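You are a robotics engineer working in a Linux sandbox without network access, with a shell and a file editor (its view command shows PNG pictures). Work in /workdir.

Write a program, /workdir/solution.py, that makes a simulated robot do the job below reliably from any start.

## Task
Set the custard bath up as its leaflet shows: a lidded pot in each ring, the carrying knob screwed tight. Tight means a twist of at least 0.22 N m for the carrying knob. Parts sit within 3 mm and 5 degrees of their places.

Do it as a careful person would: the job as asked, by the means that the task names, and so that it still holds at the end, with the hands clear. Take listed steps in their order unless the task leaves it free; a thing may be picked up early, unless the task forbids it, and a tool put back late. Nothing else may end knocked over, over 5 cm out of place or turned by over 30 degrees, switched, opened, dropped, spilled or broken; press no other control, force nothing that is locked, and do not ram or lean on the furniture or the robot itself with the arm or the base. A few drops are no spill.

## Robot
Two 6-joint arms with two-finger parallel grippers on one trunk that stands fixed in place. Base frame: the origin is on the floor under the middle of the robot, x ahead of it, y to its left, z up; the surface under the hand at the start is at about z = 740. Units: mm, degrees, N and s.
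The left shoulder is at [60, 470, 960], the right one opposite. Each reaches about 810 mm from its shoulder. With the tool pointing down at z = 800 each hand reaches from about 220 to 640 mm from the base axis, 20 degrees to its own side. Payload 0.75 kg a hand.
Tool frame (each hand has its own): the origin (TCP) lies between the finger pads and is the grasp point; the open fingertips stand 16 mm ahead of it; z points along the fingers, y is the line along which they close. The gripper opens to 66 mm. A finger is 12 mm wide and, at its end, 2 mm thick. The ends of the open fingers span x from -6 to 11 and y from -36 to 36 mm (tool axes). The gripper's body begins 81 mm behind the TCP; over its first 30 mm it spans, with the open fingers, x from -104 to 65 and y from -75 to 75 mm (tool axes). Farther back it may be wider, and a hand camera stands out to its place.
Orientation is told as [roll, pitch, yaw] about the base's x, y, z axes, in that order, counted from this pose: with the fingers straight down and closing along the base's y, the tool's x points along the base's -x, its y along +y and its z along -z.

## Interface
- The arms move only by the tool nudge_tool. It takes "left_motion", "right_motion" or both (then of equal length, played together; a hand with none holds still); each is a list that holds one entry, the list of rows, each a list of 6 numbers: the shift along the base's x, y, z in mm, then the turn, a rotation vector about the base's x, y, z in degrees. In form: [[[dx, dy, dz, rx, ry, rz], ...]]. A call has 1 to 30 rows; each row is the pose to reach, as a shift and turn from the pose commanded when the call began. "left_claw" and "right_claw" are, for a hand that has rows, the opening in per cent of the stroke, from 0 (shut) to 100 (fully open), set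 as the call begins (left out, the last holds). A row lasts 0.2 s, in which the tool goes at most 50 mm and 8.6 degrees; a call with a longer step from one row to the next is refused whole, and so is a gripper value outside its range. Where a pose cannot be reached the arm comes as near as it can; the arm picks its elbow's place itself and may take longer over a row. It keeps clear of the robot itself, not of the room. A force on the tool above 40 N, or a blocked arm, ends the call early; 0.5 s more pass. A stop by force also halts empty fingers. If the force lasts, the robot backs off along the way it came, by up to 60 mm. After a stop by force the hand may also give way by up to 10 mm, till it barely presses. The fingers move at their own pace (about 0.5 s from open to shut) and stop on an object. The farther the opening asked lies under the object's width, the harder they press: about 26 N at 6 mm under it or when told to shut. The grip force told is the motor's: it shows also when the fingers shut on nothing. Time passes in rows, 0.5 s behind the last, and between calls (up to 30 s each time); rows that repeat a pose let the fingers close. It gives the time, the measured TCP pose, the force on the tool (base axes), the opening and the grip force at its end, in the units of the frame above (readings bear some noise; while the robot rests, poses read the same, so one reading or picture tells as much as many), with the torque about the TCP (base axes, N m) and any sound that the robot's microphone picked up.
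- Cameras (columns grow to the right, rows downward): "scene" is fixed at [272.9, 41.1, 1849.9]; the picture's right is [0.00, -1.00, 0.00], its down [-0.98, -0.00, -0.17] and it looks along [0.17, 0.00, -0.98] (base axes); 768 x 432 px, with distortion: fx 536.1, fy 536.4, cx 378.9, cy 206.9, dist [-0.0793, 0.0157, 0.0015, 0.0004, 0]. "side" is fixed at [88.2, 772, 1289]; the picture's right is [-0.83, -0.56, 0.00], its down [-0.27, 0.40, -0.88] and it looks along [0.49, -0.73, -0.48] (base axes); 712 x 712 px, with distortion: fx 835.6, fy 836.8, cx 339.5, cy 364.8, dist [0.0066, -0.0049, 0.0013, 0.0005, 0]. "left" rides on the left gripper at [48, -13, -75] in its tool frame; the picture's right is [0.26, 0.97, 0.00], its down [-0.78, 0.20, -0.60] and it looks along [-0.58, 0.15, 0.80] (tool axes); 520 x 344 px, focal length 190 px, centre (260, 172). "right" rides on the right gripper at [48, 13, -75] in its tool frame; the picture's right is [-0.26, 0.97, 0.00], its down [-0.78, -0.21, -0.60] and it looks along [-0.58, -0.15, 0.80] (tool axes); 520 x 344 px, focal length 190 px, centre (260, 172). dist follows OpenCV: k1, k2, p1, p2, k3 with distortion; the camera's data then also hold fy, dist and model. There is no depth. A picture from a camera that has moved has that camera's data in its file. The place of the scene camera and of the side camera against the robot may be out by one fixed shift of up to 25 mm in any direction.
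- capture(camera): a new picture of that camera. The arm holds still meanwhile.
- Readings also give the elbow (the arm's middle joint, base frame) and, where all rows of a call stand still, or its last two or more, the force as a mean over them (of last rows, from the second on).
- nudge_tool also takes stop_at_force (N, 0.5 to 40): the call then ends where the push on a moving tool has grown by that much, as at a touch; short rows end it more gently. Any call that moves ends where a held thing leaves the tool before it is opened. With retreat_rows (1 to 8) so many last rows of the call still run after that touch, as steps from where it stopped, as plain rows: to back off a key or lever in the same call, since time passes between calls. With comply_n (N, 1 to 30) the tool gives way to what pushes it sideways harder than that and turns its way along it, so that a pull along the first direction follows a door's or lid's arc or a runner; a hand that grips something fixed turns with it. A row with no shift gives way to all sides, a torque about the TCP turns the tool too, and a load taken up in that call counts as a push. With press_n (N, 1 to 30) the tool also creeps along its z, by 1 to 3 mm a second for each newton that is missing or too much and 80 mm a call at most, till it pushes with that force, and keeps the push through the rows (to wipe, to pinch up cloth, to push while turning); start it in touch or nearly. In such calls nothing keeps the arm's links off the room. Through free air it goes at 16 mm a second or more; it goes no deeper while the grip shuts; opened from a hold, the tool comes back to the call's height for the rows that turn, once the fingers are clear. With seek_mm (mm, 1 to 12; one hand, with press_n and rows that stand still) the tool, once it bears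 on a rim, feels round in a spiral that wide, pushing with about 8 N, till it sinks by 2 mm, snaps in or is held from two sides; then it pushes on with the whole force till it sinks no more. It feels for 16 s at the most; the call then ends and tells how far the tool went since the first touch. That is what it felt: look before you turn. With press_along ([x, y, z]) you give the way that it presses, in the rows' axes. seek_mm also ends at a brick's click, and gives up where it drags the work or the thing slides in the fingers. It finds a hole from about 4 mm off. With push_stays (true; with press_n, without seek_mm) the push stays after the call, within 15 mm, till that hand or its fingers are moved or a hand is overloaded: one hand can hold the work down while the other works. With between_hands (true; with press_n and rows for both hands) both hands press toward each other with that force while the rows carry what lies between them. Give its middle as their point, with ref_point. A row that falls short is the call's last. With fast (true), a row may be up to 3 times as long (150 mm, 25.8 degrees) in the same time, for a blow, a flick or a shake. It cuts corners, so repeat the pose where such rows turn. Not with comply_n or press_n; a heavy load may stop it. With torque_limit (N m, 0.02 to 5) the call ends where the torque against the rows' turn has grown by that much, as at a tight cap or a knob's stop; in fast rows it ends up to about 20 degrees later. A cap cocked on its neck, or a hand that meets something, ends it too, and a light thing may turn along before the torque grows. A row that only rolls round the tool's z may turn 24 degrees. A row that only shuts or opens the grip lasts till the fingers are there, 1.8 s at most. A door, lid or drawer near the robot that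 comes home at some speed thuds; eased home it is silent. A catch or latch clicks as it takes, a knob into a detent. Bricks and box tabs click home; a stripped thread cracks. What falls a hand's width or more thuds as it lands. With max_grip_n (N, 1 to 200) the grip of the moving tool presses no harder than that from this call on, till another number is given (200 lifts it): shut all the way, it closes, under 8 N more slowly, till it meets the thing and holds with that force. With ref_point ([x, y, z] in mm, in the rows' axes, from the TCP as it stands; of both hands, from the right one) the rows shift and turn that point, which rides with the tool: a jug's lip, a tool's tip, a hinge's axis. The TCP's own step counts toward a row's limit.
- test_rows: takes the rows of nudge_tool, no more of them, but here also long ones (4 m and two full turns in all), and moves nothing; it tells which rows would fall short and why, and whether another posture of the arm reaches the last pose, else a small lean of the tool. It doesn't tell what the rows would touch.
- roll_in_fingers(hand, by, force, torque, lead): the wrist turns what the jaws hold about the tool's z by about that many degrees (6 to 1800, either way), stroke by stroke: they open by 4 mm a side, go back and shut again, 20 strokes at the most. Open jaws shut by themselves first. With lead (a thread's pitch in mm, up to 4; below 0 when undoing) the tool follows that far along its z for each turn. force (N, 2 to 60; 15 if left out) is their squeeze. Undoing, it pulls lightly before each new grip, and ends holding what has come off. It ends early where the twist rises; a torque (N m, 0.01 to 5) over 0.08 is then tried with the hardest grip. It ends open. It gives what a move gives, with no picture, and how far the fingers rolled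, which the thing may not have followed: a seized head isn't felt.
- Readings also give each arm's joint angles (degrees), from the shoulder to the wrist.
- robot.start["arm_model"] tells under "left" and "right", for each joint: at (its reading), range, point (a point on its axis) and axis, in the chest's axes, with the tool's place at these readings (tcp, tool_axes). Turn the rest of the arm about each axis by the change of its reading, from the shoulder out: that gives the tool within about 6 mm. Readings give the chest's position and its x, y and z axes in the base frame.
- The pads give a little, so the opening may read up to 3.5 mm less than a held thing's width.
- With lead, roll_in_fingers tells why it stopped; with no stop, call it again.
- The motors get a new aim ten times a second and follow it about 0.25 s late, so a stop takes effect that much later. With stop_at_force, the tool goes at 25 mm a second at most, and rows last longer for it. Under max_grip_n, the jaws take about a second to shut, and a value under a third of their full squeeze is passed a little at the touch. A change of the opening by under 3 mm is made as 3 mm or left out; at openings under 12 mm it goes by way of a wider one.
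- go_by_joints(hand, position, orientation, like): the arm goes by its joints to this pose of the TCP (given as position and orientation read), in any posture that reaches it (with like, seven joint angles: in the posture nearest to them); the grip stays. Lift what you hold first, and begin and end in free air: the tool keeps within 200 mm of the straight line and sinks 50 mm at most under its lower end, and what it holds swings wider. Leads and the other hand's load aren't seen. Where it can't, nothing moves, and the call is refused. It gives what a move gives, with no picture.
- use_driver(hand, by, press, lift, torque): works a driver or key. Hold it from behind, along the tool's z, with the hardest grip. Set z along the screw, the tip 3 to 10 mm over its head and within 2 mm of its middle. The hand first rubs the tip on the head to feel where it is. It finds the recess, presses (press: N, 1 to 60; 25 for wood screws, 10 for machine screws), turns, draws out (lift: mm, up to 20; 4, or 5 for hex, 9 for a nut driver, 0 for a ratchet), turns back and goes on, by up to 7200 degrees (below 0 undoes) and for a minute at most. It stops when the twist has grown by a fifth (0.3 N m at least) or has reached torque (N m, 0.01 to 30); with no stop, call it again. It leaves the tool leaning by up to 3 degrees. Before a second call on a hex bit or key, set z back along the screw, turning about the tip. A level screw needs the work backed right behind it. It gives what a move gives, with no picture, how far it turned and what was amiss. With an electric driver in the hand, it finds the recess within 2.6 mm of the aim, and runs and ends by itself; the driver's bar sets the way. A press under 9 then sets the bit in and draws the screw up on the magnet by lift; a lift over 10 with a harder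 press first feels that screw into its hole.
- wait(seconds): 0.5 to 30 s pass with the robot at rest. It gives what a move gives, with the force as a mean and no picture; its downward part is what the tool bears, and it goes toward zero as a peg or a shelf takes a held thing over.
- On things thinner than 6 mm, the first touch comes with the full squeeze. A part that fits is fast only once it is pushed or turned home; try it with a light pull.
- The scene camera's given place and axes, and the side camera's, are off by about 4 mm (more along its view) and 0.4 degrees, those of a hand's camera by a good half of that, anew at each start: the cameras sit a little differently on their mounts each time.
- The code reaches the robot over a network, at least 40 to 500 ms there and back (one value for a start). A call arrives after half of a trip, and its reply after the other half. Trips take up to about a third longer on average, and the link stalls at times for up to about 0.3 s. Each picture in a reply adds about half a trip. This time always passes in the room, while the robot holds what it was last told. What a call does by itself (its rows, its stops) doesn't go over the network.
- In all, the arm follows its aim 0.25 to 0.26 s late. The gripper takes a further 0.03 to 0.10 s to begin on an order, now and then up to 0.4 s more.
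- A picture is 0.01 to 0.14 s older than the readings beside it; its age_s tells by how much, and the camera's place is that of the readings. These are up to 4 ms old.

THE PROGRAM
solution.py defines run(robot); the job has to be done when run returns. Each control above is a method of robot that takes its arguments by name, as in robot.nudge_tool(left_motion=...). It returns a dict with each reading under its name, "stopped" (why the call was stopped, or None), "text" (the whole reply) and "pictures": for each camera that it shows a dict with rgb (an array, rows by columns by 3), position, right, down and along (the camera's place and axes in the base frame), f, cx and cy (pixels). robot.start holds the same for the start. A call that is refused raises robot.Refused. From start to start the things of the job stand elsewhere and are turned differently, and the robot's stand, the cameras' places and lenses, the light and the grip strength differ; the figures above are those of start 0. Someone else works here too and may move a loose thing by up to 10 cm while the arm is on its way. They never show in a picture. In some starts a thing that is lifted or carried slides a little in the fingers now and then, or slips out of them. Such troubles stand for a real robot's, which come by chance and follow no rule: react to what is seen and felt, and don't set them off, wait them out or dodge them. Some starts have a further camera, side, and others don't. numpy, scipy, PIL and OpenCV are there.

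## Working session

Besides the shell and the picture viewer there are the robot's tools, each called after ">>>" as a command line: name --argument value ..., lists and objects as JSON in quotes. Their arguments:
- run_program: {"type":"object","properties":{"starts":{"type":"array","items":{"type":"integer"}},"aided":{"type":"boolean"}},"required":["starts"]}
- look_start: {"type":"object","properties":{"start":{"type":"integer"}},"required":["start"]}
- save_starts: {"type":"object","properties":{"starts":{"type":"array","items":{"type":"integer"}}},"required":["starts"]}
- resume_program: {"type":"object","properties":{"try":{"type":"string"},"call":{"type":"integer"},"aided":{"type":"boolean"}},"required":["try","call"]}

Start 0 reads:
clock: 0.0
left_position: [344.9, 71.3, 1028.2]
left_orientation: [0.8, 0.5, -0.2]
left_wrist_force: [0.0, 0.4, 1.6]
left_ft_torque: [0.02, 0.04, 0.0]
left_gripper_width: 66.0
left_grasp_force: 0.0
left_joint angles: [54.4, 28.5, 0.0, 55.3, 0.0, 97.3, 54.2]
left_elbow: [174.0, 311.1, 1195.1]
right_position: [357.3, -216.1, 1058.5]
right_orientation: [-0.6, 0.7, 0.2]
right_wrist_force: [0.1, 0.0, -0.5]
right_ft_torque: [0.0, -0.03, -0.02]
right_gripper_width: 66.0
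right_grasp_force: 0.1
right_joint angles: [40.5, 6.7, 0.0, 81.9, 0.0, 92.3, 40.3]
right_elbow: [131.9, -409.2, 1251.0]
chest position: [0.0, -0.0, 960.0]
chest axes: [[1.0, 0.0, 0.0], [0.0, 1.0, 0.0], [0.0, 0.0, 1.0]]
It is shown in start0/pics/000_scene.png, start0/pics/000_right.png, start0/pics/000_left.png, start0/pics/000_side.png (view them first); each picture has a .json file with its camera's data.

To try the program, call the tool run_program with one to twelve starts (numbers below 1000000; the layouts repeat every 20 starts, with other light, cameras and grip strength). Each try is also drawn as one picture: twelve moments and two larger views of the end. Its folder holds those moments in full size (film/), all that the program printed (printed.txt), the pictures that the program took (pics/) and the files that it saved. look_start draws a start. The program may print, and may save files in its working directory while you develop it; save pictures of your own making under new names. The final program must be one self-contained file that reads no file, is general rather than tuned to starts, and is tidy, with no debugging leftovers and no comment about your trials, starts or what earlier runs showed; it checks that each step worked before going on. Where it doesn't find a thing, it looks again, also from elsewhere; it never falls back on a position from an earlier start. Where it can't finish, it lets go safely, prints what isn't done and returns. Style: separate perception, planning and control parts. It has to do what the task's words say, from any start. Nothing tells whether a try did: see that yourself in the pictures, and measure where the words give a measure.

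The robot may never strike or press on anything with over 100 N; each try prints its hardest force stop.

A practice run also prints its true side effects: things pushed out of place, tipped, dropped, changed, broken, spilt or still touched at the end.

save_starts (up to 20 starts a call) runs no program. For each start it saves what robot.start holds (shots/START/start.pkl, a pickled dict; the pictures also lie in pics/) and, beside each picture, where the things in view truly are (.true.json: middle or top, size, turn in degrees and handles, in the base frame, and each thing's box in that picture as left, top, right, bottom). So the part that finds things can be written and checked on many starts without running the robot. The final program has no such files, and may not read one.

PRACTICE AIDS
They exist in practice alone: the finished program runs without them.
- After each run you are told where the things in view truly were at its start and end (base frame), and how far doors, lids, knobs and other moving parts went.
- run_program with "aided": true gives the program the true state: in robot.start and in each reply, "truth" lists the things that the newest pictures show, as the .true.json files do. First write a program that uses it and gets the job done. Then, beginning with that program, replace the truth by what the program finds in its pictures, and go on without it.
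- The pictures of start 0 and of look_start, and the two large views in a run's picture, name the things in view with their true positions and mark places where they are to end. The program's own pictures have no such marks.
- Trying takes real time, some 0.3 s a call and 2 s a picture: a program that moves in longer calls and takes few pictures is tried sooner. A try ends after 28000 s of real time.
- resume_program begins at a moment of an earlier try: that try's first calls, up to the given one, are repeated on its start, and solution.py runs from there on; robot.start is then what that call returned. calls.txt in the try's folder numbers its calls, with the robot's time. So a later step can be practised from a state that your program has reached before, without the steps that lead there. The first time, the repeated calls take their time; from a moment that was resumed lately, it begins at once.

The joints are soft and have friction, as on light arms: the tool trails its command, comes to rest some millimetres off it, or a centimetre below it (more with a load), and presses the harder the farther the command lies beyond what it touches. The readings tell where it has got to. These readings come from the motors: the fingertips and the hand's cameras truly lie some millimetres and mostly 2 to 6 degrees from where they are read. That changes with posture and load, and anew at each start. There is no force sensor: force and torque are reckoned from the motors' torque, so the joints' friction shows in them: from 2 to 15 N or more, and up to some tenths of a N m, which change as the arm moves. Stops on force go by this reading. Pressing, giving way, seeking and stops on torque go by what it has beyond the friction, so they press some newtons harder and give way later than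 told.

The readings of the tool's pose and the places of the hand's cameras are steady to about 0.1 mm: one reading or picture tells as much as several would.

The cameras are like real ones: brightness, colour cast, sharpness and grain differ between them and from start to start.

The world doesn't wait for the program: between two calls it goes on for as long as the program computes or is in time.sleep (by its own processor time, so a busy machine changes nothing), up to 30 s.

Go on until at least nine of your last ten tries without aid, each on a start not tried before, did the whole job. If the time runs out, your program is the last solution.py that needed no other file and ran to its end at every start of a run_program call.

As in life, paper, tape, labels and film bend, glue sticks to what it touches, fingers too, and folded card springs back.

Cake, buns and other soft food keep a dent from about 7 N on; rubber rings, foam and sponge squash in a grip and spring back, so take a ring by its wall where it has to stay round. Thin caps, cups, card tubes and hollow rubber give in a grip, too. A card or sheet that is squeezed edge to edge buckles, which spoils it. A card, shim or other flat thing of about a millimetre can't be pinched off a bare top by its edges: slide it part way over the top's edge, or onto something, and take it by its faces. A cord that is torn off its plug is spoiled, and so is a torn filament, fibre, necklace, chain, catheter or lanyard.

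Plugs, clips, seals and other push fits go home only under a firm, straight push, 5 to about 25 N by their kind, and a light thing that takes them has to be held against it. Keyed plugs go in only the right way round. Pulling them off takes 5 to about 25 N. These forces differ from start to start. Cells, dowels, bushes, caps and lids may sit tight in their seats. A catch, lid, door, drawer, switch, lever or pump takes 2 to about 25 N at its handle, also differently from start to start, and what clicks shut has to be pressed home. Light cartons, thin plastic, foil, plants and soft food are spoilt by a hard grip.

```bash
cd /workdir; ls -laR . | head -50; cat start0/pics/*.json; nproc; free -g; python3 -c "import cv2, scipy, numpy; print(cv2.__version__, scipy.__version__, numpy.__version__)"
```

```text
.:
total 16
drwxr-xr-x  4 agent agent 4096 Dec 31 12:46 .
drwxr-xr-x 22 root  root  4096 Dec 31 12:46 ..
drwxr-xr-x  2 agent agent 4096 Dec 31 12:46 pics
drwxr-xr-x  3 agent agent 4096 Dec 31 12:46 start0

./pics:
total 8
drwxr-xr-x 2 agent agent 4096 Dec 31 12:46 .
drwxr-xr-x 4 agent agent 4096 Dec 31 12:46 ..

./start0:
total 12
drwxr-xr-x 3 agent agent 4096 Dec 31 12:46 .
drwxr-xr-x 4 agent agent 4096 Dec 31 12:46 ..
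drwxr-xr-x 2 agent agent 4096 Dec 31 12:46 pics

./start0/pics:
total 1636
drwxr-xr-x 2 agent agent   4096 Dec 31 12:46 .
drwxr-xr-x 3 agent agent   4096 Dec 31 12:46 ..
-rw-r--r-- 1 agent agent    193 Jan  1  1970 000_left.json
-rw-r--r-- 1 agent agent 247380 Jan  1  1970 000_left.png
-rw-r--r-- 1 agent agent    199 Jan  1  1970 000_right.json
-rw-r--r-- 1 agent agent 240997 Jan  1  1970 000_right.png
-rw-r--r-- 1 agent agent    268 Jan  1  1970 000_scene.json
-rw-r--r-- 1 agent agent 421316 Jan  1  1970 000_scene.png
-rw-r--r-- 1 agent agent    274 Jan  1  1970 000_side.json
-rw-r--r-- 1 agent agent 736475 Jan  1  1970 000_side.png
{"position": [298.5, 58.2, 1103.4], "right": [-0.2517, 0.9677, 0.014], "down": [0.7823, 0.1949, 0.5917], "along": [0.5698, 0.1599, -0.806], "f": 189.8, "cx": 260.0, "cy": 172.0, "age_s": 0.085}{"position": [310.0, -203.7, 1133.8], "right": [0.2531, 0.9673, -0.0151], "down": [0.7834, -0.1957, 0.5899], "along": [0.5678, -0.1612, -0.8073], "f": 189.8, "cx": 260.0, "cy": 172.0, "age_s": 0.092}{"position": [272.9, 41.1, 1849.9], "right": [0.0008, -1.0, 0.0], "down": [-0.985, -0.0008, -0.1725], "along": [0.1725, 0.0001, -0.985], "f": 536.1, "cx": 378.9, "cy": 206.9, "fy": 536.4, "dist": [-0.0793, 0.0157, 0.0015, 0.0004, 0], "model": "radial", "age_s": 0.092}{"position": [88.2, 772.0, 1289.0], "right": [-0.8286, -0.5598, 0.0], "down": [-0.2701, 0.3997, -0.8759], "along": [0.4904, -0.7258, -0.4824], "f": 835.6, "cx": 339.5, "cy": 364.8, "fy": 836.8, "dist": [0.0066, -0.0049, 0.0013, 0.0005, 0], "model": "radial", "age_s": 0.094}2
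               total        used        free      shared  buff/cache   available
Mem:               3           0           3           0           0           3
Swap:              0           0           0
4.12.0 1.16.1 2.3.5
```

View /workdir/start0/pics/000_scene.png

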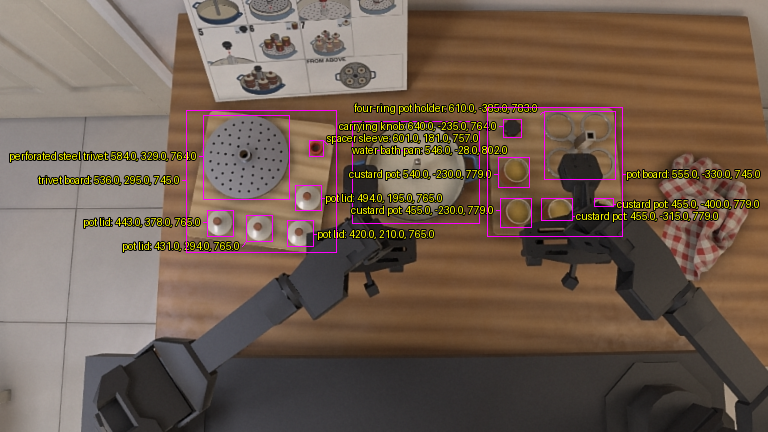

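View /workdir/start0/pics/000_right.png

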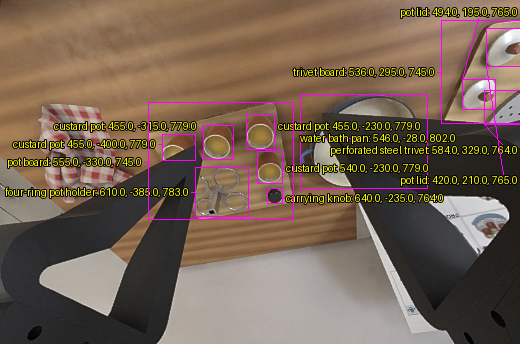

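View /workdir/start0/pics/000_left.png

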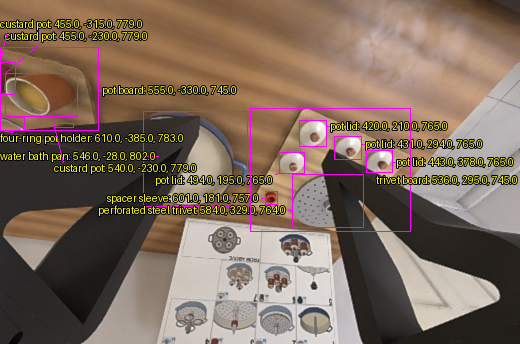

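View /workdir/start0/pics/000_side.png

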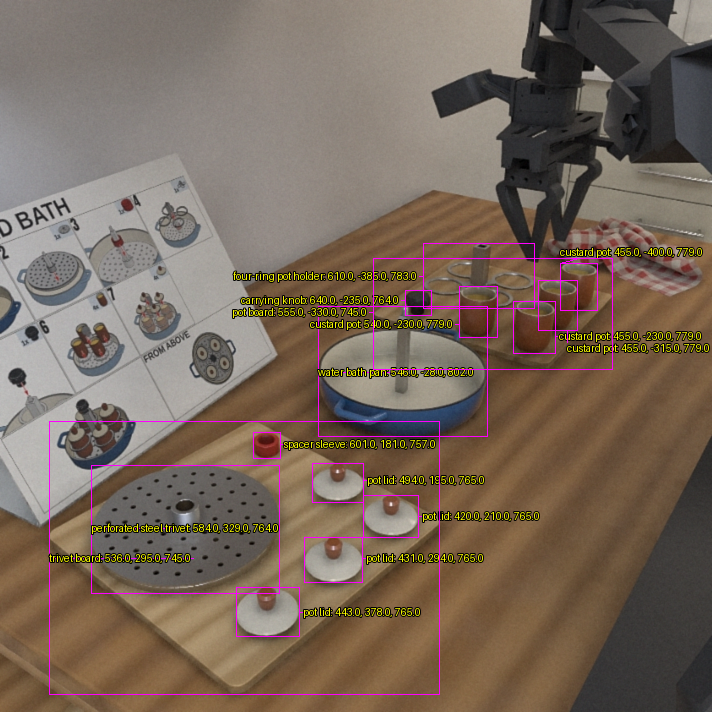

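>>> save_starts --starts '[0,1,2,3,4,5,6,7,8,9,10,11,12,13,14,15,16,17,18,19]'

```text
shots/0: start.pkl, pics/000_scene.true.json, pics/000_right.true.json, pics/000_left.true.json, pics/000_side.true.json
shots/1: start.pkl, pics/000_scene.true.json, pics/000_right.true.json, pics/000_left.true.json, pics/000_side.true.json
shots/2: start.pkl, pics/000_scene.true.json, pics/000_right.true.json, pics/000_left.true.json, pics/000_side.true.json
shots/3: start.pkl, pics/000_scene.true.json, pics/000_right.true.json, pics/000_left.true.json, pics/000_side.true.json
shots/4: start.pkl, pics/000_scene.true.json, pics/000_right.true.json, pics/000_left.true.json, pics/000_side.true.json
shots/5: start.pkl, pics/000_scene.true.json, pics/000_right.true.json, pics/000_left.true.json, pics/000_side.true.json
shots/6: start.pkl, pics/000_scene.true.json, pics/000_right.true.json, pics/000_left.true.json, pics/000_side.true.json
shots/7: start.pkl, pics/000_scene.true.json, pics/000_right.true.json, pics/000_left.true.json, pics/000_side.true.json
shots/8: start.pkl, pics/000_scene.true.json, pics/000_right.true.json, pics/000_left.true.json, pics/000_side.true.json
shots/9: start.pkl, pics/000_scene.true.json, pics/000_right.true.json, pics/000_left.true.json, pics/000_side.true.json
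shots/10: start.pkl, pics/000_scene.true.json, pics/000_right.true.json, pics/000_left.true.json, pics/000_side.true.json
shots/11: start.pkl, pics/000_scene.true.json, pics/000_right.true.json, pics/000_left.true.json, pics/000_side.true.json
shots/12: start.pkl, pics/000_scene.true.json, pics/000_right.true.json, pics/000_left.true.json, pics/000_side.true.json
shots/13: start.pkl, pics/000_scene.true.json, pics/000_right.true.json, pics/000_left.true.json, pics/000_side.true.json
shots/14: start.pkl, pics/000_scene.true.json, pics/000_right.true.json, pics/000_left.true.json, pics/000_side.true.json
shots/15: start.pkl, pics/000_scene.true.json, pics/000_right.true.json, pics/000_left.true.json, pics/000_side.true.json
shots/16: start.pkl, pics/000_scene.true.json, pics/000_right.true.json, pics/000_left.true.json, pics/000_side.true.json
shots/17: start.pkl, pics/000_scene.true.json, pics/000_right.true.json, pics/000_left.true.json, pics/000_side.true.json
shots/18: start.pkl, pics/000_scene.true.json, pics/000_right.true.json, pics/000_left.true.json, pics/000_side.true.json
shots/19: start.pkl, pics/000_scene.true.json, pics/000_right.true.json, pics/000_left.true.json, pics/000_side.true.json
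```

>>> look_start --start 1

```text
clock: 0.0
left_position: [281.5, 62.7, 1056.9]
left_orientation: [0.8, 0.4, -0.2]
left_wrist_force: [0.1, 0.4, -0.6]
left_ft_torque: [-0.03, 0.01, -0.02]
left_gripper_width: 66.0
left_grasp_force: 0.1
left_joint angles: [61.4, 22.5, 0.0, 59.5, 0.0, 99.0, 61.1]
left_elbow: [141.0, 320.8, 1213.9]
right_position: [408.4, -269.7, 1026.7]
right_orientation: [-0.5, 0.7, 0.2]
right_wrist_force: [0.3, 0.0, -0.1]
right_ft_torque: [0.03, -0.06, 0.01]
right_gripper_width: 66.0
right_grasp_force: 0.0
right_joint angles: [29.9, 9.0, 0.0, 85.0, 0.0, 87.0, 29.6]
right_elbow: [152.0, -417.1, 1246.9]
chest position: [-0.1, 0.1, 959.8]
chest axes: [[1.0, 0.0, 0.0], [0.0, 1.0, 0.0], [0.0, 0.0, 1.0]]
pictures: runs/002_start1/pics/000_scene.png, runs/002_start1/pics/000_right.png, runs/002_start1/pics/000_left.png, runs/002_start1/pics/000_side.png
```

```bash
cd /workdir; cat shots/0/pics/000_scene.true.json; echo; python3 -c "
import pickle
d=pickle.load(open('shots/0/start.pkl','rb'))
for k,v in d.items():
    if k=='pictures':
        for c,p in v.items(): print(c,{a:(b if a!='rgb' else b.shape) for a,b in p.items()})
    else: print(k,':',v)
"; ls shots/0/pics
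```

```text
{"time_s": 0.0, "things": [{"name": "water bath pan", "centre": [546.0, -28.0, 802.0], "size": [270.0, 212.0, 124.0], "yaw": -86.0, "tilt": 0, "foot_top_z": [740.0, 863.0], "box": [352, 121, 479, 223]}, {"name": "perforated steel trivet", "centre": [584.0, 329.0, 764.0], "size": [182.0, 182.0, 27.0], "yaw": -98.0, "tilt": 0, "foot_top_z": [750.0, 777.0], "box": [203, 115, 289, 199]}, {"name": "spacer sleeve", "centre": [601.0, 181.0, 757.0], "size": [29.0, 29.0, 15.0], "yaw": -98.0, "tilt": 0, "foot_top_z": [750.0, 765.0], "box": [309, 140, 323, 156]}, {"name": "four-ring pot holder", "centre": [610.0, -385.0, 783.0], "size": [150.0, 150.0, 66.0], "yaw": -90.0, "tilt": 0, "foot_top_z": [750.0, 816.0], "box": [544, 111, 615, 179]}, {"name": "custard pot", "centre": [540.0, -230.0, 779.0], "size": [52.0, 52.0, 58.0], "yaw": -90.0, "tilt": 0, "foot_top_z": [750.0, 808.0], "box": [498, 157, 529, 187]}, {"name": "pot lid", "centre": [494.0, 195.0, 765.0], "size": [54.0, 54.0, 30.0], "yaw": -98.0, "tilt": 0, "foot_top_z": [750.0, 780.0], "box": [295, 185, 321, 210]}, {"name": "custard pot", "centre": [455.0, -230.0, 779.0], "size": [52.0, 52.0, 58.0], "yaw": -90.0, "tilt": 0, "foot_top_z": [750.0, 808.0], "box": [500, 198, 531, 227]}, {"name": "pot lid", "centre": [420.0, 210.0, 765.0], "size": [54.0, 54.0, 30.0], "yaw": -98.0, "tilt": 0, "foot_top_z": [750.0, 780.0], "box": [287, 220, 313, 246]}, {"name": "custard pot", "centre": [455.0, -315.0, 779.0], "size": [52.0, 52.0, 58.0], "yaw": -90.0, "tilt": 0, "foot_top_z": [750.0, 808.0], "box": [541, 198, 572, 220]}, {"name": "pot lid", "centre": [431.0, 294.0, 765.0], "size": [54.0, 54.0, 30.0], "yaw": -98.0, "tilt": 0, "foot_top_z": [750.0, 780.0], "box": [246, 215, 272, 241]}, {"name": "custard pot", "centre": [455.0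, -400.0, 779.0], "size": [52.0, 52.0, 58.0], "yaw": -90.0, "tilt": 0, "foot_top_z": [750.0, 808.0], "box": [594, 198, 613, 206]}, {"name": "pot lid", "centre": [443.0, 378.0, 765.0], "size": [54.0, 54.0, 30.0], "yaw": -98.0, "tilt": 0, "foot_top_z": [750.0, 780.0], "box": [207, 210, 233, 236]}, {"name": "carrying knob", "centre": [640.0, -235.0, 764.0], "size": [38.0, 38.0, 29.0], "yaw": -90.0, "tilt": 0, "foot_top_z": [750.0, 779.0], "box": [503, 119, 521, 137]}, {"name": "pot board", "centre": [555.0, -330.0, 745.0], "size": [280.0, 280.0, 10.0], "yaw": -90.0, "tilt": 0, "foot_top_z": [740.0, 750.0], "box": [487, 107, 622, 236]}, {"name": "trivet board", "centre": [536.0, 295.0, 745.0], "size": [280.0, 280.0, 10.0], "yaw": -98.0, "tilt": 0, "foot_top_z": [740.0, 750.0], "box": [186, 110, 336, 252]}]}
stopped : None
text : clock: 0.0
left_position: [344.9, 71.3, 1028.2]
left_orientation: [0.8, 0.5, -0.2]
left_wrist_force: [0.0, 0.4, 1.6]
left_ft_torque: [0.02, 0.04, 0.0]
left_gripper_width: 66.0
left_grasp_force: 0.0
left_joint angles: [54.4, 28.5, 0.0, 55.3, 0.0, 97.3, 54.2]
left_elbow: [174.0, 311.1, 1195.1]
right_position: [357.3, -216.1, 1058.5]
right_orientation: [-0.6, 0.7, 0.2]
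right_wrist_force: [0.1, 0.0, -0.5]
right_ft_torque: [0.0, -0.03, -0.02]
right_gripper_width: 66.0
right_grasp_force: 0.1
right_joint angles: [40.5, 6.7, 0.0, 81.9, 0.0, 92.3, 40.3]
right_elbow: [131.9, -409.2, 1251.0]
chest position: [0.0, -0.0, 960.0]
chest axes: [[1.0, 0.0, 0.0], [0.0, 1.0, 0.0], [0.0, 0.0, 1.0]]
clock : 0.0
left_position : [344.9, 71.3, 1028.2]
left_orientation : [0.8, 0.5, -0.2]
left_wrist_force : [0.0, 0.4, 1.6]
left_ft_torque : [0.02, 0.04, 0.0]
left_gripper_width : 66.0
left_grasp_force : 0.0
left_joint angles : [54.4, 28.5, 0.0, 55.3, 0.0, 97.3, 54.2]
left_elbow : [174.0, 311.1, 1195.1]
right_position : [357.3, -216.1, 1058.5]
right_orientation : [-0.6, 0.7, 0.2]
right_wrist_force : [0.1, 0.0, -0.5]
right_ft_torque : [0.0, -0.03, -0.02]
right_gripper_width : 66.0
right_grasp_force : 0.1
right_joint angles : [40.5, 6.7, 0.0, 81.9, 0.0, 92.3, 40.3]
right_elbow : [131.9, -409.2, 1251.0]
chest position : [0.0, -0.0, 960.0]
chest axes : [[1.0, 0.0, 0.0], [0.0, 1.0, 0.0], [0.0, 0.0, 1.0]]
scene {'position': array([ 272.9,   41.1, 1849.9]), 'right': array([ 8.e-04, -1.e+00,  0.e+00]), 'down': array([-9.850e-01, -8.000e-04, -1.725e-01]), 'along': array([ 1.725e-01,  1.000e-04, -9.850e-01]), 'f': 536.1, 'cx': 378.9, 'cy': 206.9, 'fy': 536.4, 'dist': array([-0.0793,  0.0157,  0.0015,  0.0004,  0.    ]), 'model': 'radial', 'age_s': 0.092, 'rgb': (432, 768, 3)}
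right {'position': array([ 310. , -203.7, 1133.8]), 'right': array([ 0.2531,  0.9673, -0.0151]), 'down': array([ 0.7834, -0.1957,  0.5899]), 'along': array([ 0.5678, -0.1612, -0.8073]), 'f': 189.8, 'cx': 260.0, 'cy': 172.0, 'age_s': 0.092, 'rgb': (344, 520, 3)}
left {'position': array([ 298.5,   58.2, 1103.4]), 'right': array([-0.2517,  0.9677,  0.014 ]), 'down': array([0.7823, 0.1949, 0.5917]), 'along': array([ 0.5698,  0.1599, -0.806 ]), 'f': 189.8, 'cx': 260.0, 'cy': 172.0, 'age_s': 0.085, 'rgb': (344, 520, 3)}
side {'position': array([  88.2,  772. , 1289. ]), 'right': array([-0.8286, -0.5598,  0.    ]), 'down': array([-0.2701,  0.3997, -0.8759]), 'along': array([ 0.4904, -0.7258, -0.4824]), 'f': 835.6, 'cx': 339.5, 'cy': 364.8, 'fy': 836.8, 'dist': array([ 0.0066, -0.0049,  0.0013,  0.0005,  0.    ]), 'model': 'radial', 'age_s': 0.094, 'rgb': (712, 712, 3)}
arm_model : {'left': {'at': [54.43, 28.48, 0.0, 55.26, -0.02, 97.26, 54.16], 'range': [[-175.0, 175.0], [-104.0, 70.0], [0.0, 0.0], [2.0, 178.0], [-175.0, 175.0], [-105.0, 126.0], [-175.0, 175.0]], 'point': [[60.0, 470.0, -48.0], [60.0, 470.0, 0.0], [60.0, 470.0, 0.0], [173.6, 311.1, 235.3], [289.3, 149.3, 257.1], [347.1, 68.5, 268.0], [346.1, 70.0, 163.3]], 'axis': [[0.0, 0.0, -1.0], [0.8134, 0.5816, 0.0], [0.0, 0.0, 0.0], [0.8134, 0.5816, 0.0], [-0.5782, 0.8086, -0.1091], [0.8134, 0.5817, 0.0003], [0.0099, -0.0143, 0.9998]], 'slides': [False, False, False, False, False, False, False], 'tcp': [345.2, 71.3, 68.3], 'tool_axes': [[-1.0, 0.004, 0.0092], [0.0041, 0.9999, 0.0143], [-0.0091, 0.0143, -0.9999]]}, 'right': {'at': [40.52, 6.73, 0.0, 81.89, 0.01, 92.31, 40.29], 'range': [[-175.0, 175.0], [-104.0, 70.0], [0.0, 0.0], [2.0, 178.0], [-175.0, 175.0], [-105.0, 126.0], [-175.0, 175.0]], 'point': [[60.0, -470.0, -48.1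], [60.0, -470.0, 0.0], [60.0, -470.0, 0.0], [131.7, -408.7, 291.0], [283.7, -278.8, 295.8], [359.7, -213.9, 298.2], [358.4, -215.0, 193.4]], 'axis': [[0.0, 0.0, 1.0], [-0.6497, 0.7602, 0.0], [0.0, 0.0, 0.0], [-0.6497, 0.7602, 0.0], [0.76, 0.6495, 0.0241], [-0.6497, 0.7602, 0.0001], [-0.0124, -0.0104, -0.9999]], 'slides': [False, False, False, False, False, False, False], 'tcp': [357.3, -216.0, 98.5], 'tool_axes': [[-0.9999, -0.0031, 0.0116], [-0.0032, 0.9999, -0.0104], [-0.0116, -0.0104, -0.9999]]}}
000_left.json
000_left.png
000_left.true.json
000_right.json
000_right.png
000_right.true.json
000_scene.json
000_scene.png
000_scene.true.json
000_side.json
000_side.png
000_side.true.json
```

View /workdir/runs/002_start1/pics/000_side.png

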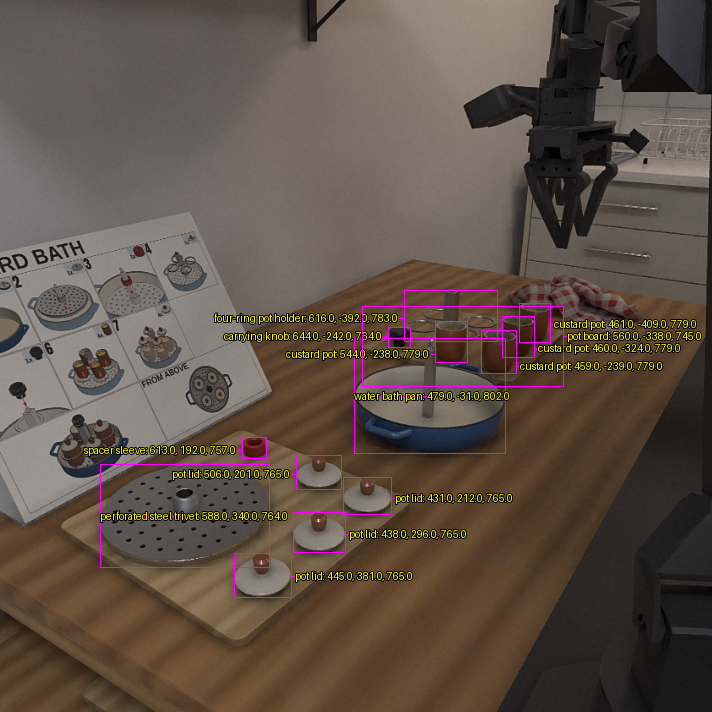

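View /workdir/runs/002_start1/pics/000_scene.png

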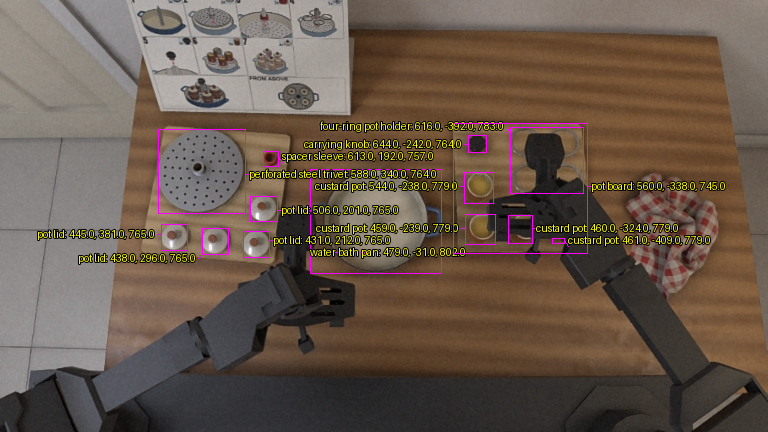

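```bash
cd /workdir; mkdir -p dev; cat > dev/overview.py <<'E'
import pickle, json, numpy as np, cv2
ims=[]
for s in range(20):
    d=pickle.load(open(f'shots/{s}/start.pkl','rb'))
    t=json.load(open(f'shots/{s}/pics/000_scene.true.json'))['things']
    print(s, [k for k in ('scene','side') if k in d], 'pictures' in d, d['scene']['position'], round(d['scene']['f']), d['left_position'], d['right_position'], d['chest position'])
    for x in t:
        if x['name'] in('water bath pan','pot board','trivet board','four-ring pot holder','spacer sleeve','perforated steel trivet','carrying knob'): print('    ',x['name'],x['centre'],x['size'],x['yaw'])
    ims.append(d['scene']['rgb'])
print([i.shape for i in ims])
for k in range(2):
    m=np.vstack([np.hstack([cv2.resize(i,(640,360)) for i in ims[k*10+r*2:k*10+r*2+2]]) for r in range(5)])
    cv2.imwrite(f'dev/ov{k}.png',m[...,::-1])
E
python3 dev/overview.py
```

```text
Traceback (most recent call last):
  File "/workdir/dev/overview.py", line 6, in <module>
    print(s, [k for k in ('scene','side') if k in d], 'pictures' in d, d['scene']['position'], round(d['scene']['f']), d['left_position'], d['right_position'], d['chest position'])
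                                                                       ~^^^^^^^^^
KeyError: 'scene'
```

```bash
cd /workdir; sed -i "s/d\['scene'\]/d['pictures']['scene']/g; s/if k in d\]/if k in d['pictures']]/" dev/overview.py; python3 dev/overview.py
```

```text
0 ['scene', 'side'] True [ 272.9   41.1 1849.9] 536 [344.9, 71.3, 1028.2] [357.3, -216.1, 1058.5] [0.0, -0.0, 960.0]
     water bath pan [546.0, -28.0, 802.0] [270.0, 212.0, 124.0] -86.0
     perforated steel trivet [584.0, 329.0, 764.0] [182.0, 182.0, 27.0] -98.0
     spacer sleeve [601.0, 181.0, 757.0] [29.0, 29.0, 15.0] -98.0
     four-ring pot holder [610.0, -385.0, 783.0] [150.0, 150.0, 66.0] -90.0
     carrying knob [640.0, -235.0, 764.0] [38.0, 38.0, 29.0] -90.0
     pot board [555.0, -330.0, 745.0] [280.0, 280.0, 10.0] -90.0
     trivet board [536.0, 295.0, 745.0] [280.0, 280.0, 10.0] -98.0
1 ['scene', 'side'] True [ 233.8  -31.1 1852.2] 554 [281.5, 62.7, 1056.9] [408.4, -269.7, 1026.7] [-0.1, 0.1, 959.8]
     water bath pan [479.0, -31.0, 802.0] [270.0, 212.0, 124.0] -91.0
     perforated steel trivet [588.0, 340.0, 764.0] [182.0, 182.0, 27.0] -95.0
     spacer sleeve [613.0, 192.0, 757.0] [29.0, 29.0, 15.0] -95.0
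     four-ring pot holder [616.0, -392.0, 783.0] [150.0, 150.0, 66.0] -89.0
     carrying knob [644.0, -242.0, 764.0] [38.0, 38.0, 29.0] -89.0
     pot board [560.0, -338.0, 745.0] [280.0, 280.0, 10.0] -89.0
2 ['scene', 'side'] True [ 134.8  100.1 1810.9] 554 [341.7, 85.7, 979.2] [425.2, -268.0, 1026.8] [-0.1, 0.0, 960.0]
     water bath pan [542.0, -20.0, 802.0] [270.0, 212.0, 124.0] -81.0
     perforated steel trivet [588.0, 345.0, 764.0] [182.0, 182.0, 27.0] -97.0
     spacer sleeve [608.0, 197.0, 757.0] [29.0, 29.0, 15.0] -97.0
     four-ring pot holder [606.0, -387.0, 783.0] [150.0, 150.0, 66.0] -88.0
     carrying knob [630.0, -236.0, 764.0] [38.0, 38.0, 29.0] -88.0
     pot board [549.0, -334.0, 745.0] [280.0, 280.0, 10.0] -88.0
     trivet board [541.0, 310.0, 745.0] [280.0, 280.0, 10.0] -97.0
3 ['scene', 'side'] True [ 273.1  -47.2 1852.1] 548 [348.4, 48.5, 958.0] [405.3, -314.1, 1071.0] [-0.0, -0.0, 959.9]
     water bath pan [533.0, -22.0, 802.0] [270.0, 212.0, 124.0] -86.0
     perforated steel trivet [595.0, 330.0, 764.0] [182.0, 182.0, 27.0] -99.0
     spacer sleeve [608.0, 181.0, 757.0] [29.0, 29.0, 15.0] -99.0
     four-ring pot holder [613.0, -384.0, 783.0] [150.0, 150.0, 66.0] -87.0
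     carrying knob [634.0, -232.0, 764.0] [38.0, 38.0, 29.0] -87.0
     pot board [554.0, -332.0, 745.0] [280.0, 280.0, 10.0] -87.0
     trivet board [546.0, 298.0, 745.0] [280.0, 280.0, 10.0] -99.0
4 ['scene', 'side'] True [ 239.5  291.7 1795.5] 425 [349.4, 41.1, 957.3] [307.9, -172.7, 1081.8] [-0.0, 0.0, 960.1]
     water bath pan [479.0, -23.0, 802.0] [270.0, 212.0, 124.0] -82.0
     perforated steel trivet [579.0, 346.0, 764.0] [182.0, 182.0, 27.0] -92.0
     spacer sleeve [613.0, 200.0, 757.0] [29.0, 29.0, 15.0] -92.0
     four-ring pot holder [600.0, -389.0, 783.0] [150.0, 150.0, 66.0] -89.0
     carrying knob [627.0, -238.0, 764.0] [38.0, 38.0, 29.0] -89.0
     trivet board [535.0, 307.0, 745.0] [280.0, 280.0, 10.0] -92.0
     pot board [544.0, -335.0, 745.0] [280.0, 280.0, 10.0] -89.0
5 ['scene', 'side'] True [ 191.1   93.6 1832.4] 554 [348.3, 49.5, 978.6] [461.9, -369.1, 1007.4] [-0.2, -0.1, 960.1]
     water bath pan [493.0, -20.0, 802.0] [270.0, 212.0, 124.0] -79.0
     perforated steel trivet [592.0, 340.0, 764.0] [182.0, 182.0, 27.0] -96.0
     spacer sleeve [613.0, 192.0, 757.0] [29.0, 29.0, 15.0] -96.0
     four-ring pot holder [622.0, -392.0, 783.0] [150.0, 150.0, 66.0] -89.0
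     carrying knob [649.0, -241.0, 764.0] [38.0, 38.0, 29.0] -89.0
     pot board [566.0, -337.0, 745.0] [280.0, 280.0, 10.0] -89.0
     trivet board [545.0, 305.0, 745.0] [280.0, 280.0, 10.0] -96.0
6 ['scene', 'side'] True [ 563.5  206.7 1839.2] 425 [276.0, 84.5, 1079.9] [362.7, -206.2, 1037.8] [-0.0, 0.1, 960.1]
     water bath pan [547.0, -17.0, 802.0] [270.0, 212.0, 124.0] -85.0
     perforated steel trivet [574.0, 338.0, 764.0] [182.0, 182.0, 27.0] -86.0
     spacer sleeve [622.0, 197.0, 757.0] [29.0, 29.0, 15.0] -86.0
     four-ring pot holder [610.0, -385.0, 783.0] [150.0, 150.0, 66.0] -90.0
     carrying knob [640.0, -235.0, 764.0] [38.0, 38.0, 29.0] -90.0
     pot board [555.0, -330.0, 745.0] [280.0, 280.0, 10.0] -90.0
7 ['scene', 'side'] True [ 166.9   -4.  1830.4] 554 [282.1, 58.7, 1059.2] [453.8, -360.4, 1037.1] [0.2, 0.1, 960.0]
     water bath pan [543.0, -24.0, 802.0] [270.0, 212.0, 124.0] -86.0
     perforated steel trivet [592.0, 331.0, 764.0] [182.0, 182.0, 27.0] -95.0
     spacer sleeve [616.0, 183.0, 757.0] [29.0, 29.0, 15.0] -95.0
     four-ring pot holder [608.0, -398.0, 783.0] [150.0, 150.0, 66.0] -87.0
     carrying knob [629.0, -247.0, 764.0] [38.0, 38.0, 29.0] -87.0
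     pot board [550.0, -347.0, 745.0] [280.0, 280.0, 10.0] -87.0
8 ['scene', 'side'] True [ 258.8  127.8 1835. ] 475 [280.6, 68.3, 1048.6] [425.2, -228.0, 990.2] [0.1, 0.1, 959.9]
     water bath pan [477.0, -10.0, 802.0] [270.0, 212.0, 124.0] -94.0
     perforated steel trivet [586.0, 349.0, 764.0] [182.0, 182.0, 27.0] -88.0
     spacer sleeve [628.0, 205.0, 757.0] [29.0, 29.0, 15.0] -88.0
     four-ring pot holder [600.0, -369.0, 783.0] [150.0, 150.0, 66.0] -86.0
     carrying knob [620.0, -217.0, 764.0] [38.0, 38.0, 29.0] -86.0
     pot board [541.0, -318.0, 745.0] [280.0, 280.0, 10.0] -86.0
9 ['scene', 'side'] True [ 260.   -32.4 1842.6] 552 [338.5, 100.9, 1026.9] [363.9, -203.7, 991.8] [0.2, 0.0, 960.0]
     water bath pan [554.0, -25.0, 802.0] [270.0, 212.0, 124.0] -91.0
     perforated steel trivet [598.0, 330.0, 764.0] [182.0, 182.0, 27.0] -90.0
     spacer sleeve [635.0, 185.0, 757.0] [29.0, 29.0, 15.0] -90.0
     four-ring pot holder [624.0, -385.0, 783.0] [150.0, 150.0, 66.0] -90.0
     carrying knob [656.0, -235.0, 764.0] [38.0, 38.0, 29.0] -90.0
     pot board [570.0, -329.0, 745.0] [280.0, 280.0, 10.0] -90.0
     trivet board [555.0, 290.0, 745.0] [280.0, 280.0, 10.0] -90.0
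10 ['scene', 'side'] True [ 513.5 -254.6 1842.7] 405 [397.2, 123.6, 957.8] [368.6, -196.0, 1028.8] [-0.1, 0.1, 959.9]
     water bath pan [568.0, -16.0, 802.0] [270.0, 212.0, 124.0] -86.0
     perforated steel trivet [591.0, 352.0, 764.0] [182.0, 182.0, 27.0] -93.0
     spacer sleeve [621.0, 205.0, 757.0] [29.0, 29.0, 15.0] -93.0
     four-ring pot holder [600.0, -394.0, 783.0] [150.0, 150.0, 66.0] -90.0
     carrying knob [632.0, -245.0, 764.0] [38.0, 38.0, 29.0] -90.0
     trivet board [546.0, 314.0, 745.0] [280.0, 280.0, 10.0] -93.0
     pot board [546.0, -339.0, 745.0] [280.0, 280.0, 10.0] -90.0
11 ['scene', 'side'] True [ 240.9   82.2 1834.9] 501 [348.4, 47.9, 957.3] [351.3, -225.9, 1055.6] [-0.1, 0.1, 960.1]
     water bath pan [482.0, -9.0, 802.0] [270.0, 212.0, 124.0] -92.0
     perforated steel trivet [598.0, 330.0, 764.0] [182.0, 182.0, 27.0] -90.0
     spacer sleeve [635.0, 185.0, 757.0] [29.0, 29.0, 15.0] -90.0
     four-ring pot holder [620.0, -398.0, 783.0] [150.0, 150.0, 66.0] -90.0
     carrying knob [650.0, -248.0, 764.0] [38.0, 38.0, 29.0] -90.0
     trivet board [555.0, 290.0, 745.0] [280.0, 280.0, 10.0] -90.0
     pot board [565.0, -343.0, 745.0] [280.0, 280.0, 10.0] -90.0
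12 ['scene', 'side'] True [  66.6  -26.3 2147.8] 554 [346.0, 67.9, 1034.4] [376.8, -318.5, 1080.6] [-0.2, -0.0, 960.1]
     water bath pan [539.0, -25.0, 802.0] [270.0, 212.0, 124.0] -85.0
     perforated steel trivet [587.0, 324.0, 764.0] [182.0, 182.0, 27.0] -89.0
     spacer sleeve [625.0, 179.0, 757.0] [29.0, 29.0, 15.0] -89.0
     four-ring pot holder [596.0, -390.0, 783.0] [150.0, 150.0, 66.0] -88.0
     carrying knob [621.0, -239.0, 764.0] [38.0, 38.0, 29.0] -88.0
     pot board [539.0, -337.0, 745.0] [280.0, 280.0, 10.0] -88.0
     trivet board [544.0, 283.0, 745.0] [280.0, 280.0, 10.0] -89.0
13 ['scene', 'side'] True [ 259.9  147.3 1827.9] 537 [346.0, 62.6, 1001.6] [349.2, -283.7, 1073.5] [0.0, -0.2, 960.0]
     water bath pan [568.0, -28.0, 802.0] [270.0, 212.0, 124.0] -94.0
     perforated steel trivet [598.0, 330.0, 764.0] [182.0, 182.0, 27.0] -90.0
     spacer sleeve [635.0, 185.0, 757.0] [29.0, 29.0, 15.0] -90.0
     four-ring pot holder [614.0, -396.0, 783.0] [150.0, 150.0, 66.0] -88.0
     carrying knob [639.0, -245.0, 764.0] [38.0, 38.0, 29.0] -88.0
     pot board [557.0, -343.0, 745.0] [280.0, 280.0, 10.0] -88.0
     trivet board [555.0, 290.0, 745.0] [280.0, 280.0, 10.0] -90.0
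14 ['scene', 'side'] True [ 272.5  219.8 1827.4] 386 [279.2, 73.9, 1068.4] [365.9, -200.5, 1000.1] [-0.2, -0.2, 960.0]
     water bath pan [557.0, -17.0, 802.0] [270.0, 212.0, 124.0] -88.0
     perforated steel trivet [601.0, 348.0, 764.0] [182.0, 182.0, 27.0] -99.0
     spacer sleeve [615.0, 199.0, 757.0] [29.0, 29.0, 15.0] -99.0
     four-ring pot holder [596.0, -390.0, 783.0] [150.0, 150.0, 66.0] -94.0
     carrying knob [638.0, -243.0, 764.0] [38.0, 38.0, 29.0] -94.0
     pot board [546.0, -331.0, 745.0] [280.0, 280.0, 10.0] -94.0
15 ['scene', 'side'] True [ 263.7  147.2 1844.4] 523 [279.5, 71.8, 1073.5] [359.8, -291.6, 1047.2] [0.1, 0.0, 959.9]
     water bath pan [499.0, -16.0, 802.0] [270.0, 212.0, 124.0] -84.0
     perforated steel trivet [594.0, 342.0, 764.0] [182.0, 182.0, 27.0] -95.0
     spacer sleeve [617.0, 194.0, 757.0] [29.0, 29.0, 15.0] -95.0
     four-ring pot holder [617.0, -391.0, 783.0] [150.0, 150.0, 66.0] -86.0
     carrying knob [637.0, -240.0, 764.0] [38.0, 38.0, 29.0] -86.0
     pot board [558.0, -340.0, 745.0] [280.0, 280.0, 10.0] -86.0
16 ['scene', 'side'] True [ 440.3  202.2 1851.7] 381 [397.3, 124.8, 958.1] [348.3, -230.1, 1069.5] [-0.0, -0.0, 960.2]
     water bath pan [556.0, -14.0, 802.0] [270.0, 212.0, 124.0] -84.0
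     perforated steel trivet [590.0, 342.0, 764.0] [182.0, 182.0, 27.0] -92.0
     spacer sleeve [621.0, 195.0, 757.0] [29.0, 29.0, 15.0] -92.0
     four-ring pot holder [609.0, -394.0, 783.0] [150.0, 150.0, 66.0] -95.0
     carrying knob [653.0, -248.0, 764.0] [38.0, 38.0, 29.0] -95.0
     trivet board [545.0, 303.0, 745.0] [280.0, 280.0, 10.0] -92.0
     pot board [560.0, -334.0, 745.0] [280.0, 280.0, 10.0] -95.0
17 ['scene', 'side'] True [ 242.8   97.  1846.5] 554 [347.3, 57.2, 957.8] [340.5, -241.1, 1041.9] [0.1, -0.1, 960.1]
     water bath pan [524.0, -18.0, 802.0] [270.0, 212.0, 124.0] -83.0
     perforated steel trivet [572.0, 352.0, 764.0] [182.0, 182.0, 27.0] -86.0
     spacer sleeve [618.0, 210.0, 757.0] [29.0, 29.0, 15.0] -86.0
     four-ring pot holder [603.0, -382.0, 783.0] [150.0, 150.0, 66.0] -92.0
     carrying knob [638.0, -233.0, 764.0] [38.0, 38.0, 29.0] -92.0
     pot board [550.0, -325.0, 745.0] [280.0, 280.0, 10.0] -92.0
     trivet board [531.0, 309.0, 745.0] [280.0, 280.0, 10.0] -86.0
18 ['scene', 'side'] True [ 267.7  -78.8 1850.1] 496 [346.4, 59.3, 990.3] [368.0, -196.4, 1028.4] [0.1, 0.2, 959.8]
     water bath pan [507.0, -14.0, 802.0] [270.0, 212.0, 124.0] -86.0
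     perforated steel trivet [602.0, 354.0, 764.0] [182.0, 182.0, 27.0] -98.0
     spacer sleeve [619.0, 205.0, 757.0] [29.0, 29.0, 15.0] -98.0
     four-ring pot holder [612.0, -376.0, 783.0] [150.0, 150.0, 66.0] -88.0
     carrying knob [636.0, -225.0, 764.0] [38.0, 38.0, 29.0] -88.0
     pot board [555.0, -323.0, 745.0] [280.0, 280.0, 10.0] -88.0
     trivet board [554.0, 320.0, 745.0] [280.0, 280.0, 10.0] -98.0
19 ['scene', 'side'] True [ 517.9  173.2 1850.7] 412 [347.7, 53.6, 1005.5] [365.4, -280.3, 997.8] [0.1, -0.0, 960.1]
     water bath pan [526.0, -21.0, 802.0] [270.0, 212.0, 124.0] -87.0
     perforated steel trivet [574.0, 347.0, 764.0] [182.0, 182.0, 27.0] -89.0
     spacer sleeve [614.0, 203.0, 757.0] [29.0, 29.0, 15.0] -89.0
     four-ring pot holder [596.0, -379.0, 783.0] [150.0, 150.0, 66.0] -88.0
     carrying knob [619.0, -228.0, 764.0] [38.0, 38.0, 29.0] -88.0
     pot board [538.0, -326.0, 745.0] [280.0, 280.0, 10.0] -88.0
     trivet board [532.0, 306.0, 745.0] [280.0, 280.0, 10.0] -89.0
[(432, 768, 3), (432, 768, 3), (432, 768, 3), (432, 768, 3), (432, 768, 3), (432, 768, 3), (432, 768, 3), (432, 768, 3), (432, 768, 3), (432, 768, 3), (432, 768, 3), (432, 768, 3), (432, 768, 3), (432, 768, 3), (432, 768, 3), (432, 768, 3), (432, 768, 3), (432, 768, 3), (432, 768, 3), (432, 768, 3)]
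```

View /workdir/dev/ov0.png

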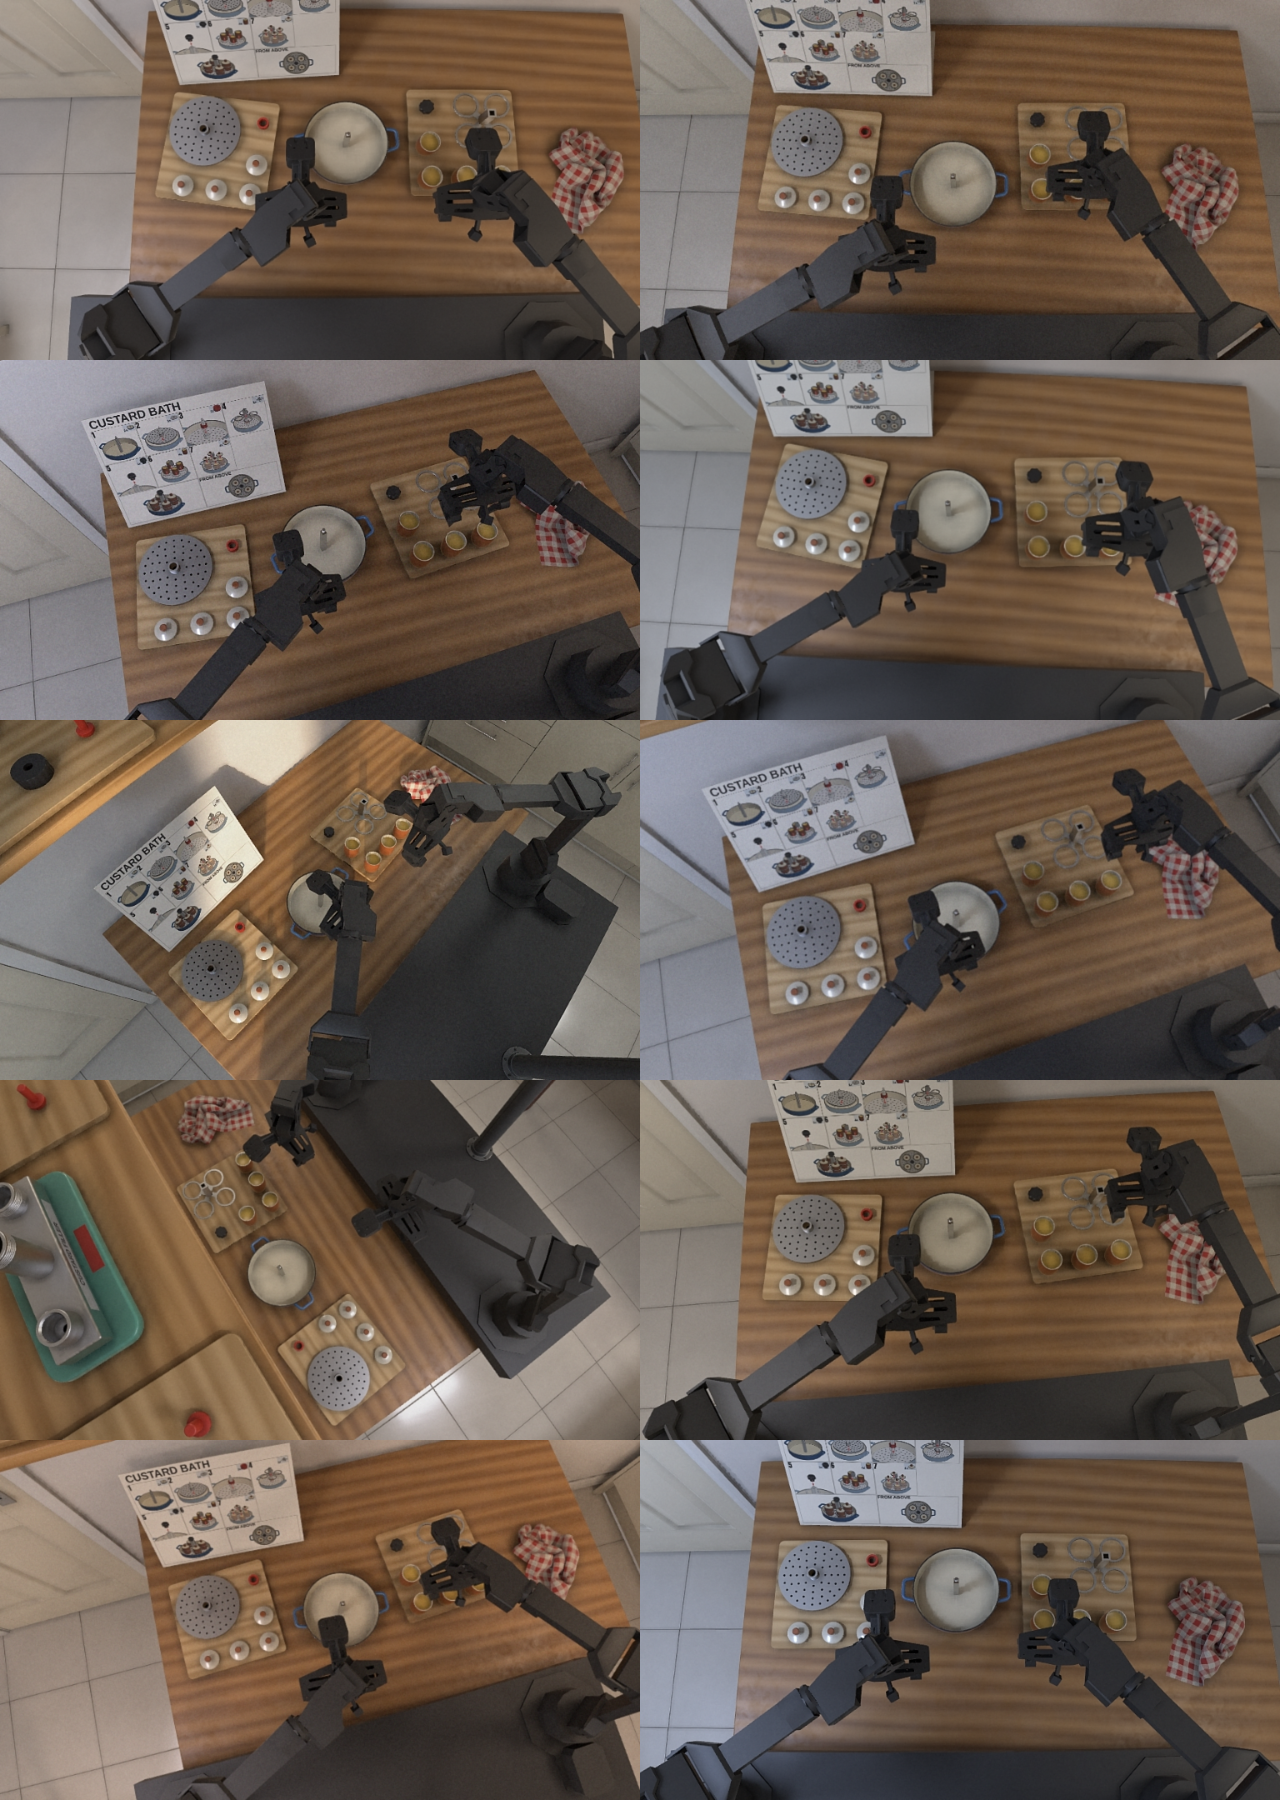

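```bash
cd /workdir; cat > dev/ovside.py <<'E'
import pickle, json, numpy as np, cv2
ims=[]
for s in range(20):
    d=pickle.load(open(f'shots/{s}/start.pkl','rb'))
    p=d['pictures']['side']
    print(s,p['position'],p['f'],p['rgb'].shape)
    ims.append(cv2.resize(p['rgb'],(356,356)))
m=np.vstack([np.hstack(ims[r*5:r*5+5]) for r in range(4)])
cv2.imwrite('dev/ovs.png',m[...,::-1])
E
python3 dev/ovside.py
```

```text
0 [  88.2  772.  1289. ] 835.6 (712, 712, 3)
1 [  68.6  805.3 1205.9] 712.3 (712, 712, 3)
2 [ 216.3 1218.5 1259.6] 990.0 (712, 712, 3)
3 [   -4.9 -1156.6  1308. ] 990.0 (712, 712, 3)
4 [ 241.3 -918.4 1077.6] 699.5 (712, 712, 3)
5 [ 262.7  893.6 1117.9] 678.5 (712, 712, 3)
6 [ 103.2  849.6 1066. ] 656.7 (712, 712, 3)
7 [  26.5 1589.7 1222.4] 990.0 (712, 712, 3)
8 [-171.8 1484.3 1409.7] 990.0 (712, 712, 3)
9 [ 180.1  794.1 1291.1] 726.3 (712, 712, 3)
10 [  47.4 -808.  1234.9] 778.7 (712, 712, 3)
11 [ 129.7  811.8 1183.9] 675.5 (712, 712, 3)
12 [ 121.4  759.2 1294.4] 811.4 (712, 712, 3)
13 [   -8.5 -1200.5  1153.8] 936.3 (712, 712, 3)
14 [  60.6 -823.2 1191. ] 756.4 (712, 712, 3)
15 [ 231.1  821.9 1313.4] 707.1 (712, 712, 3)
16 [  19.8 -847.3 1066.8] 763.8 (712, 712, 3)
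17 [ -135.8 -1111.5  1258.2] 876.3 (712, 712, 3)
18 [ 107.   846.4 1146.6] 708.0 (712, 712, 3)
19 [ 188.9  881.  1094.6] 763.6 (712, 712, 3)
```

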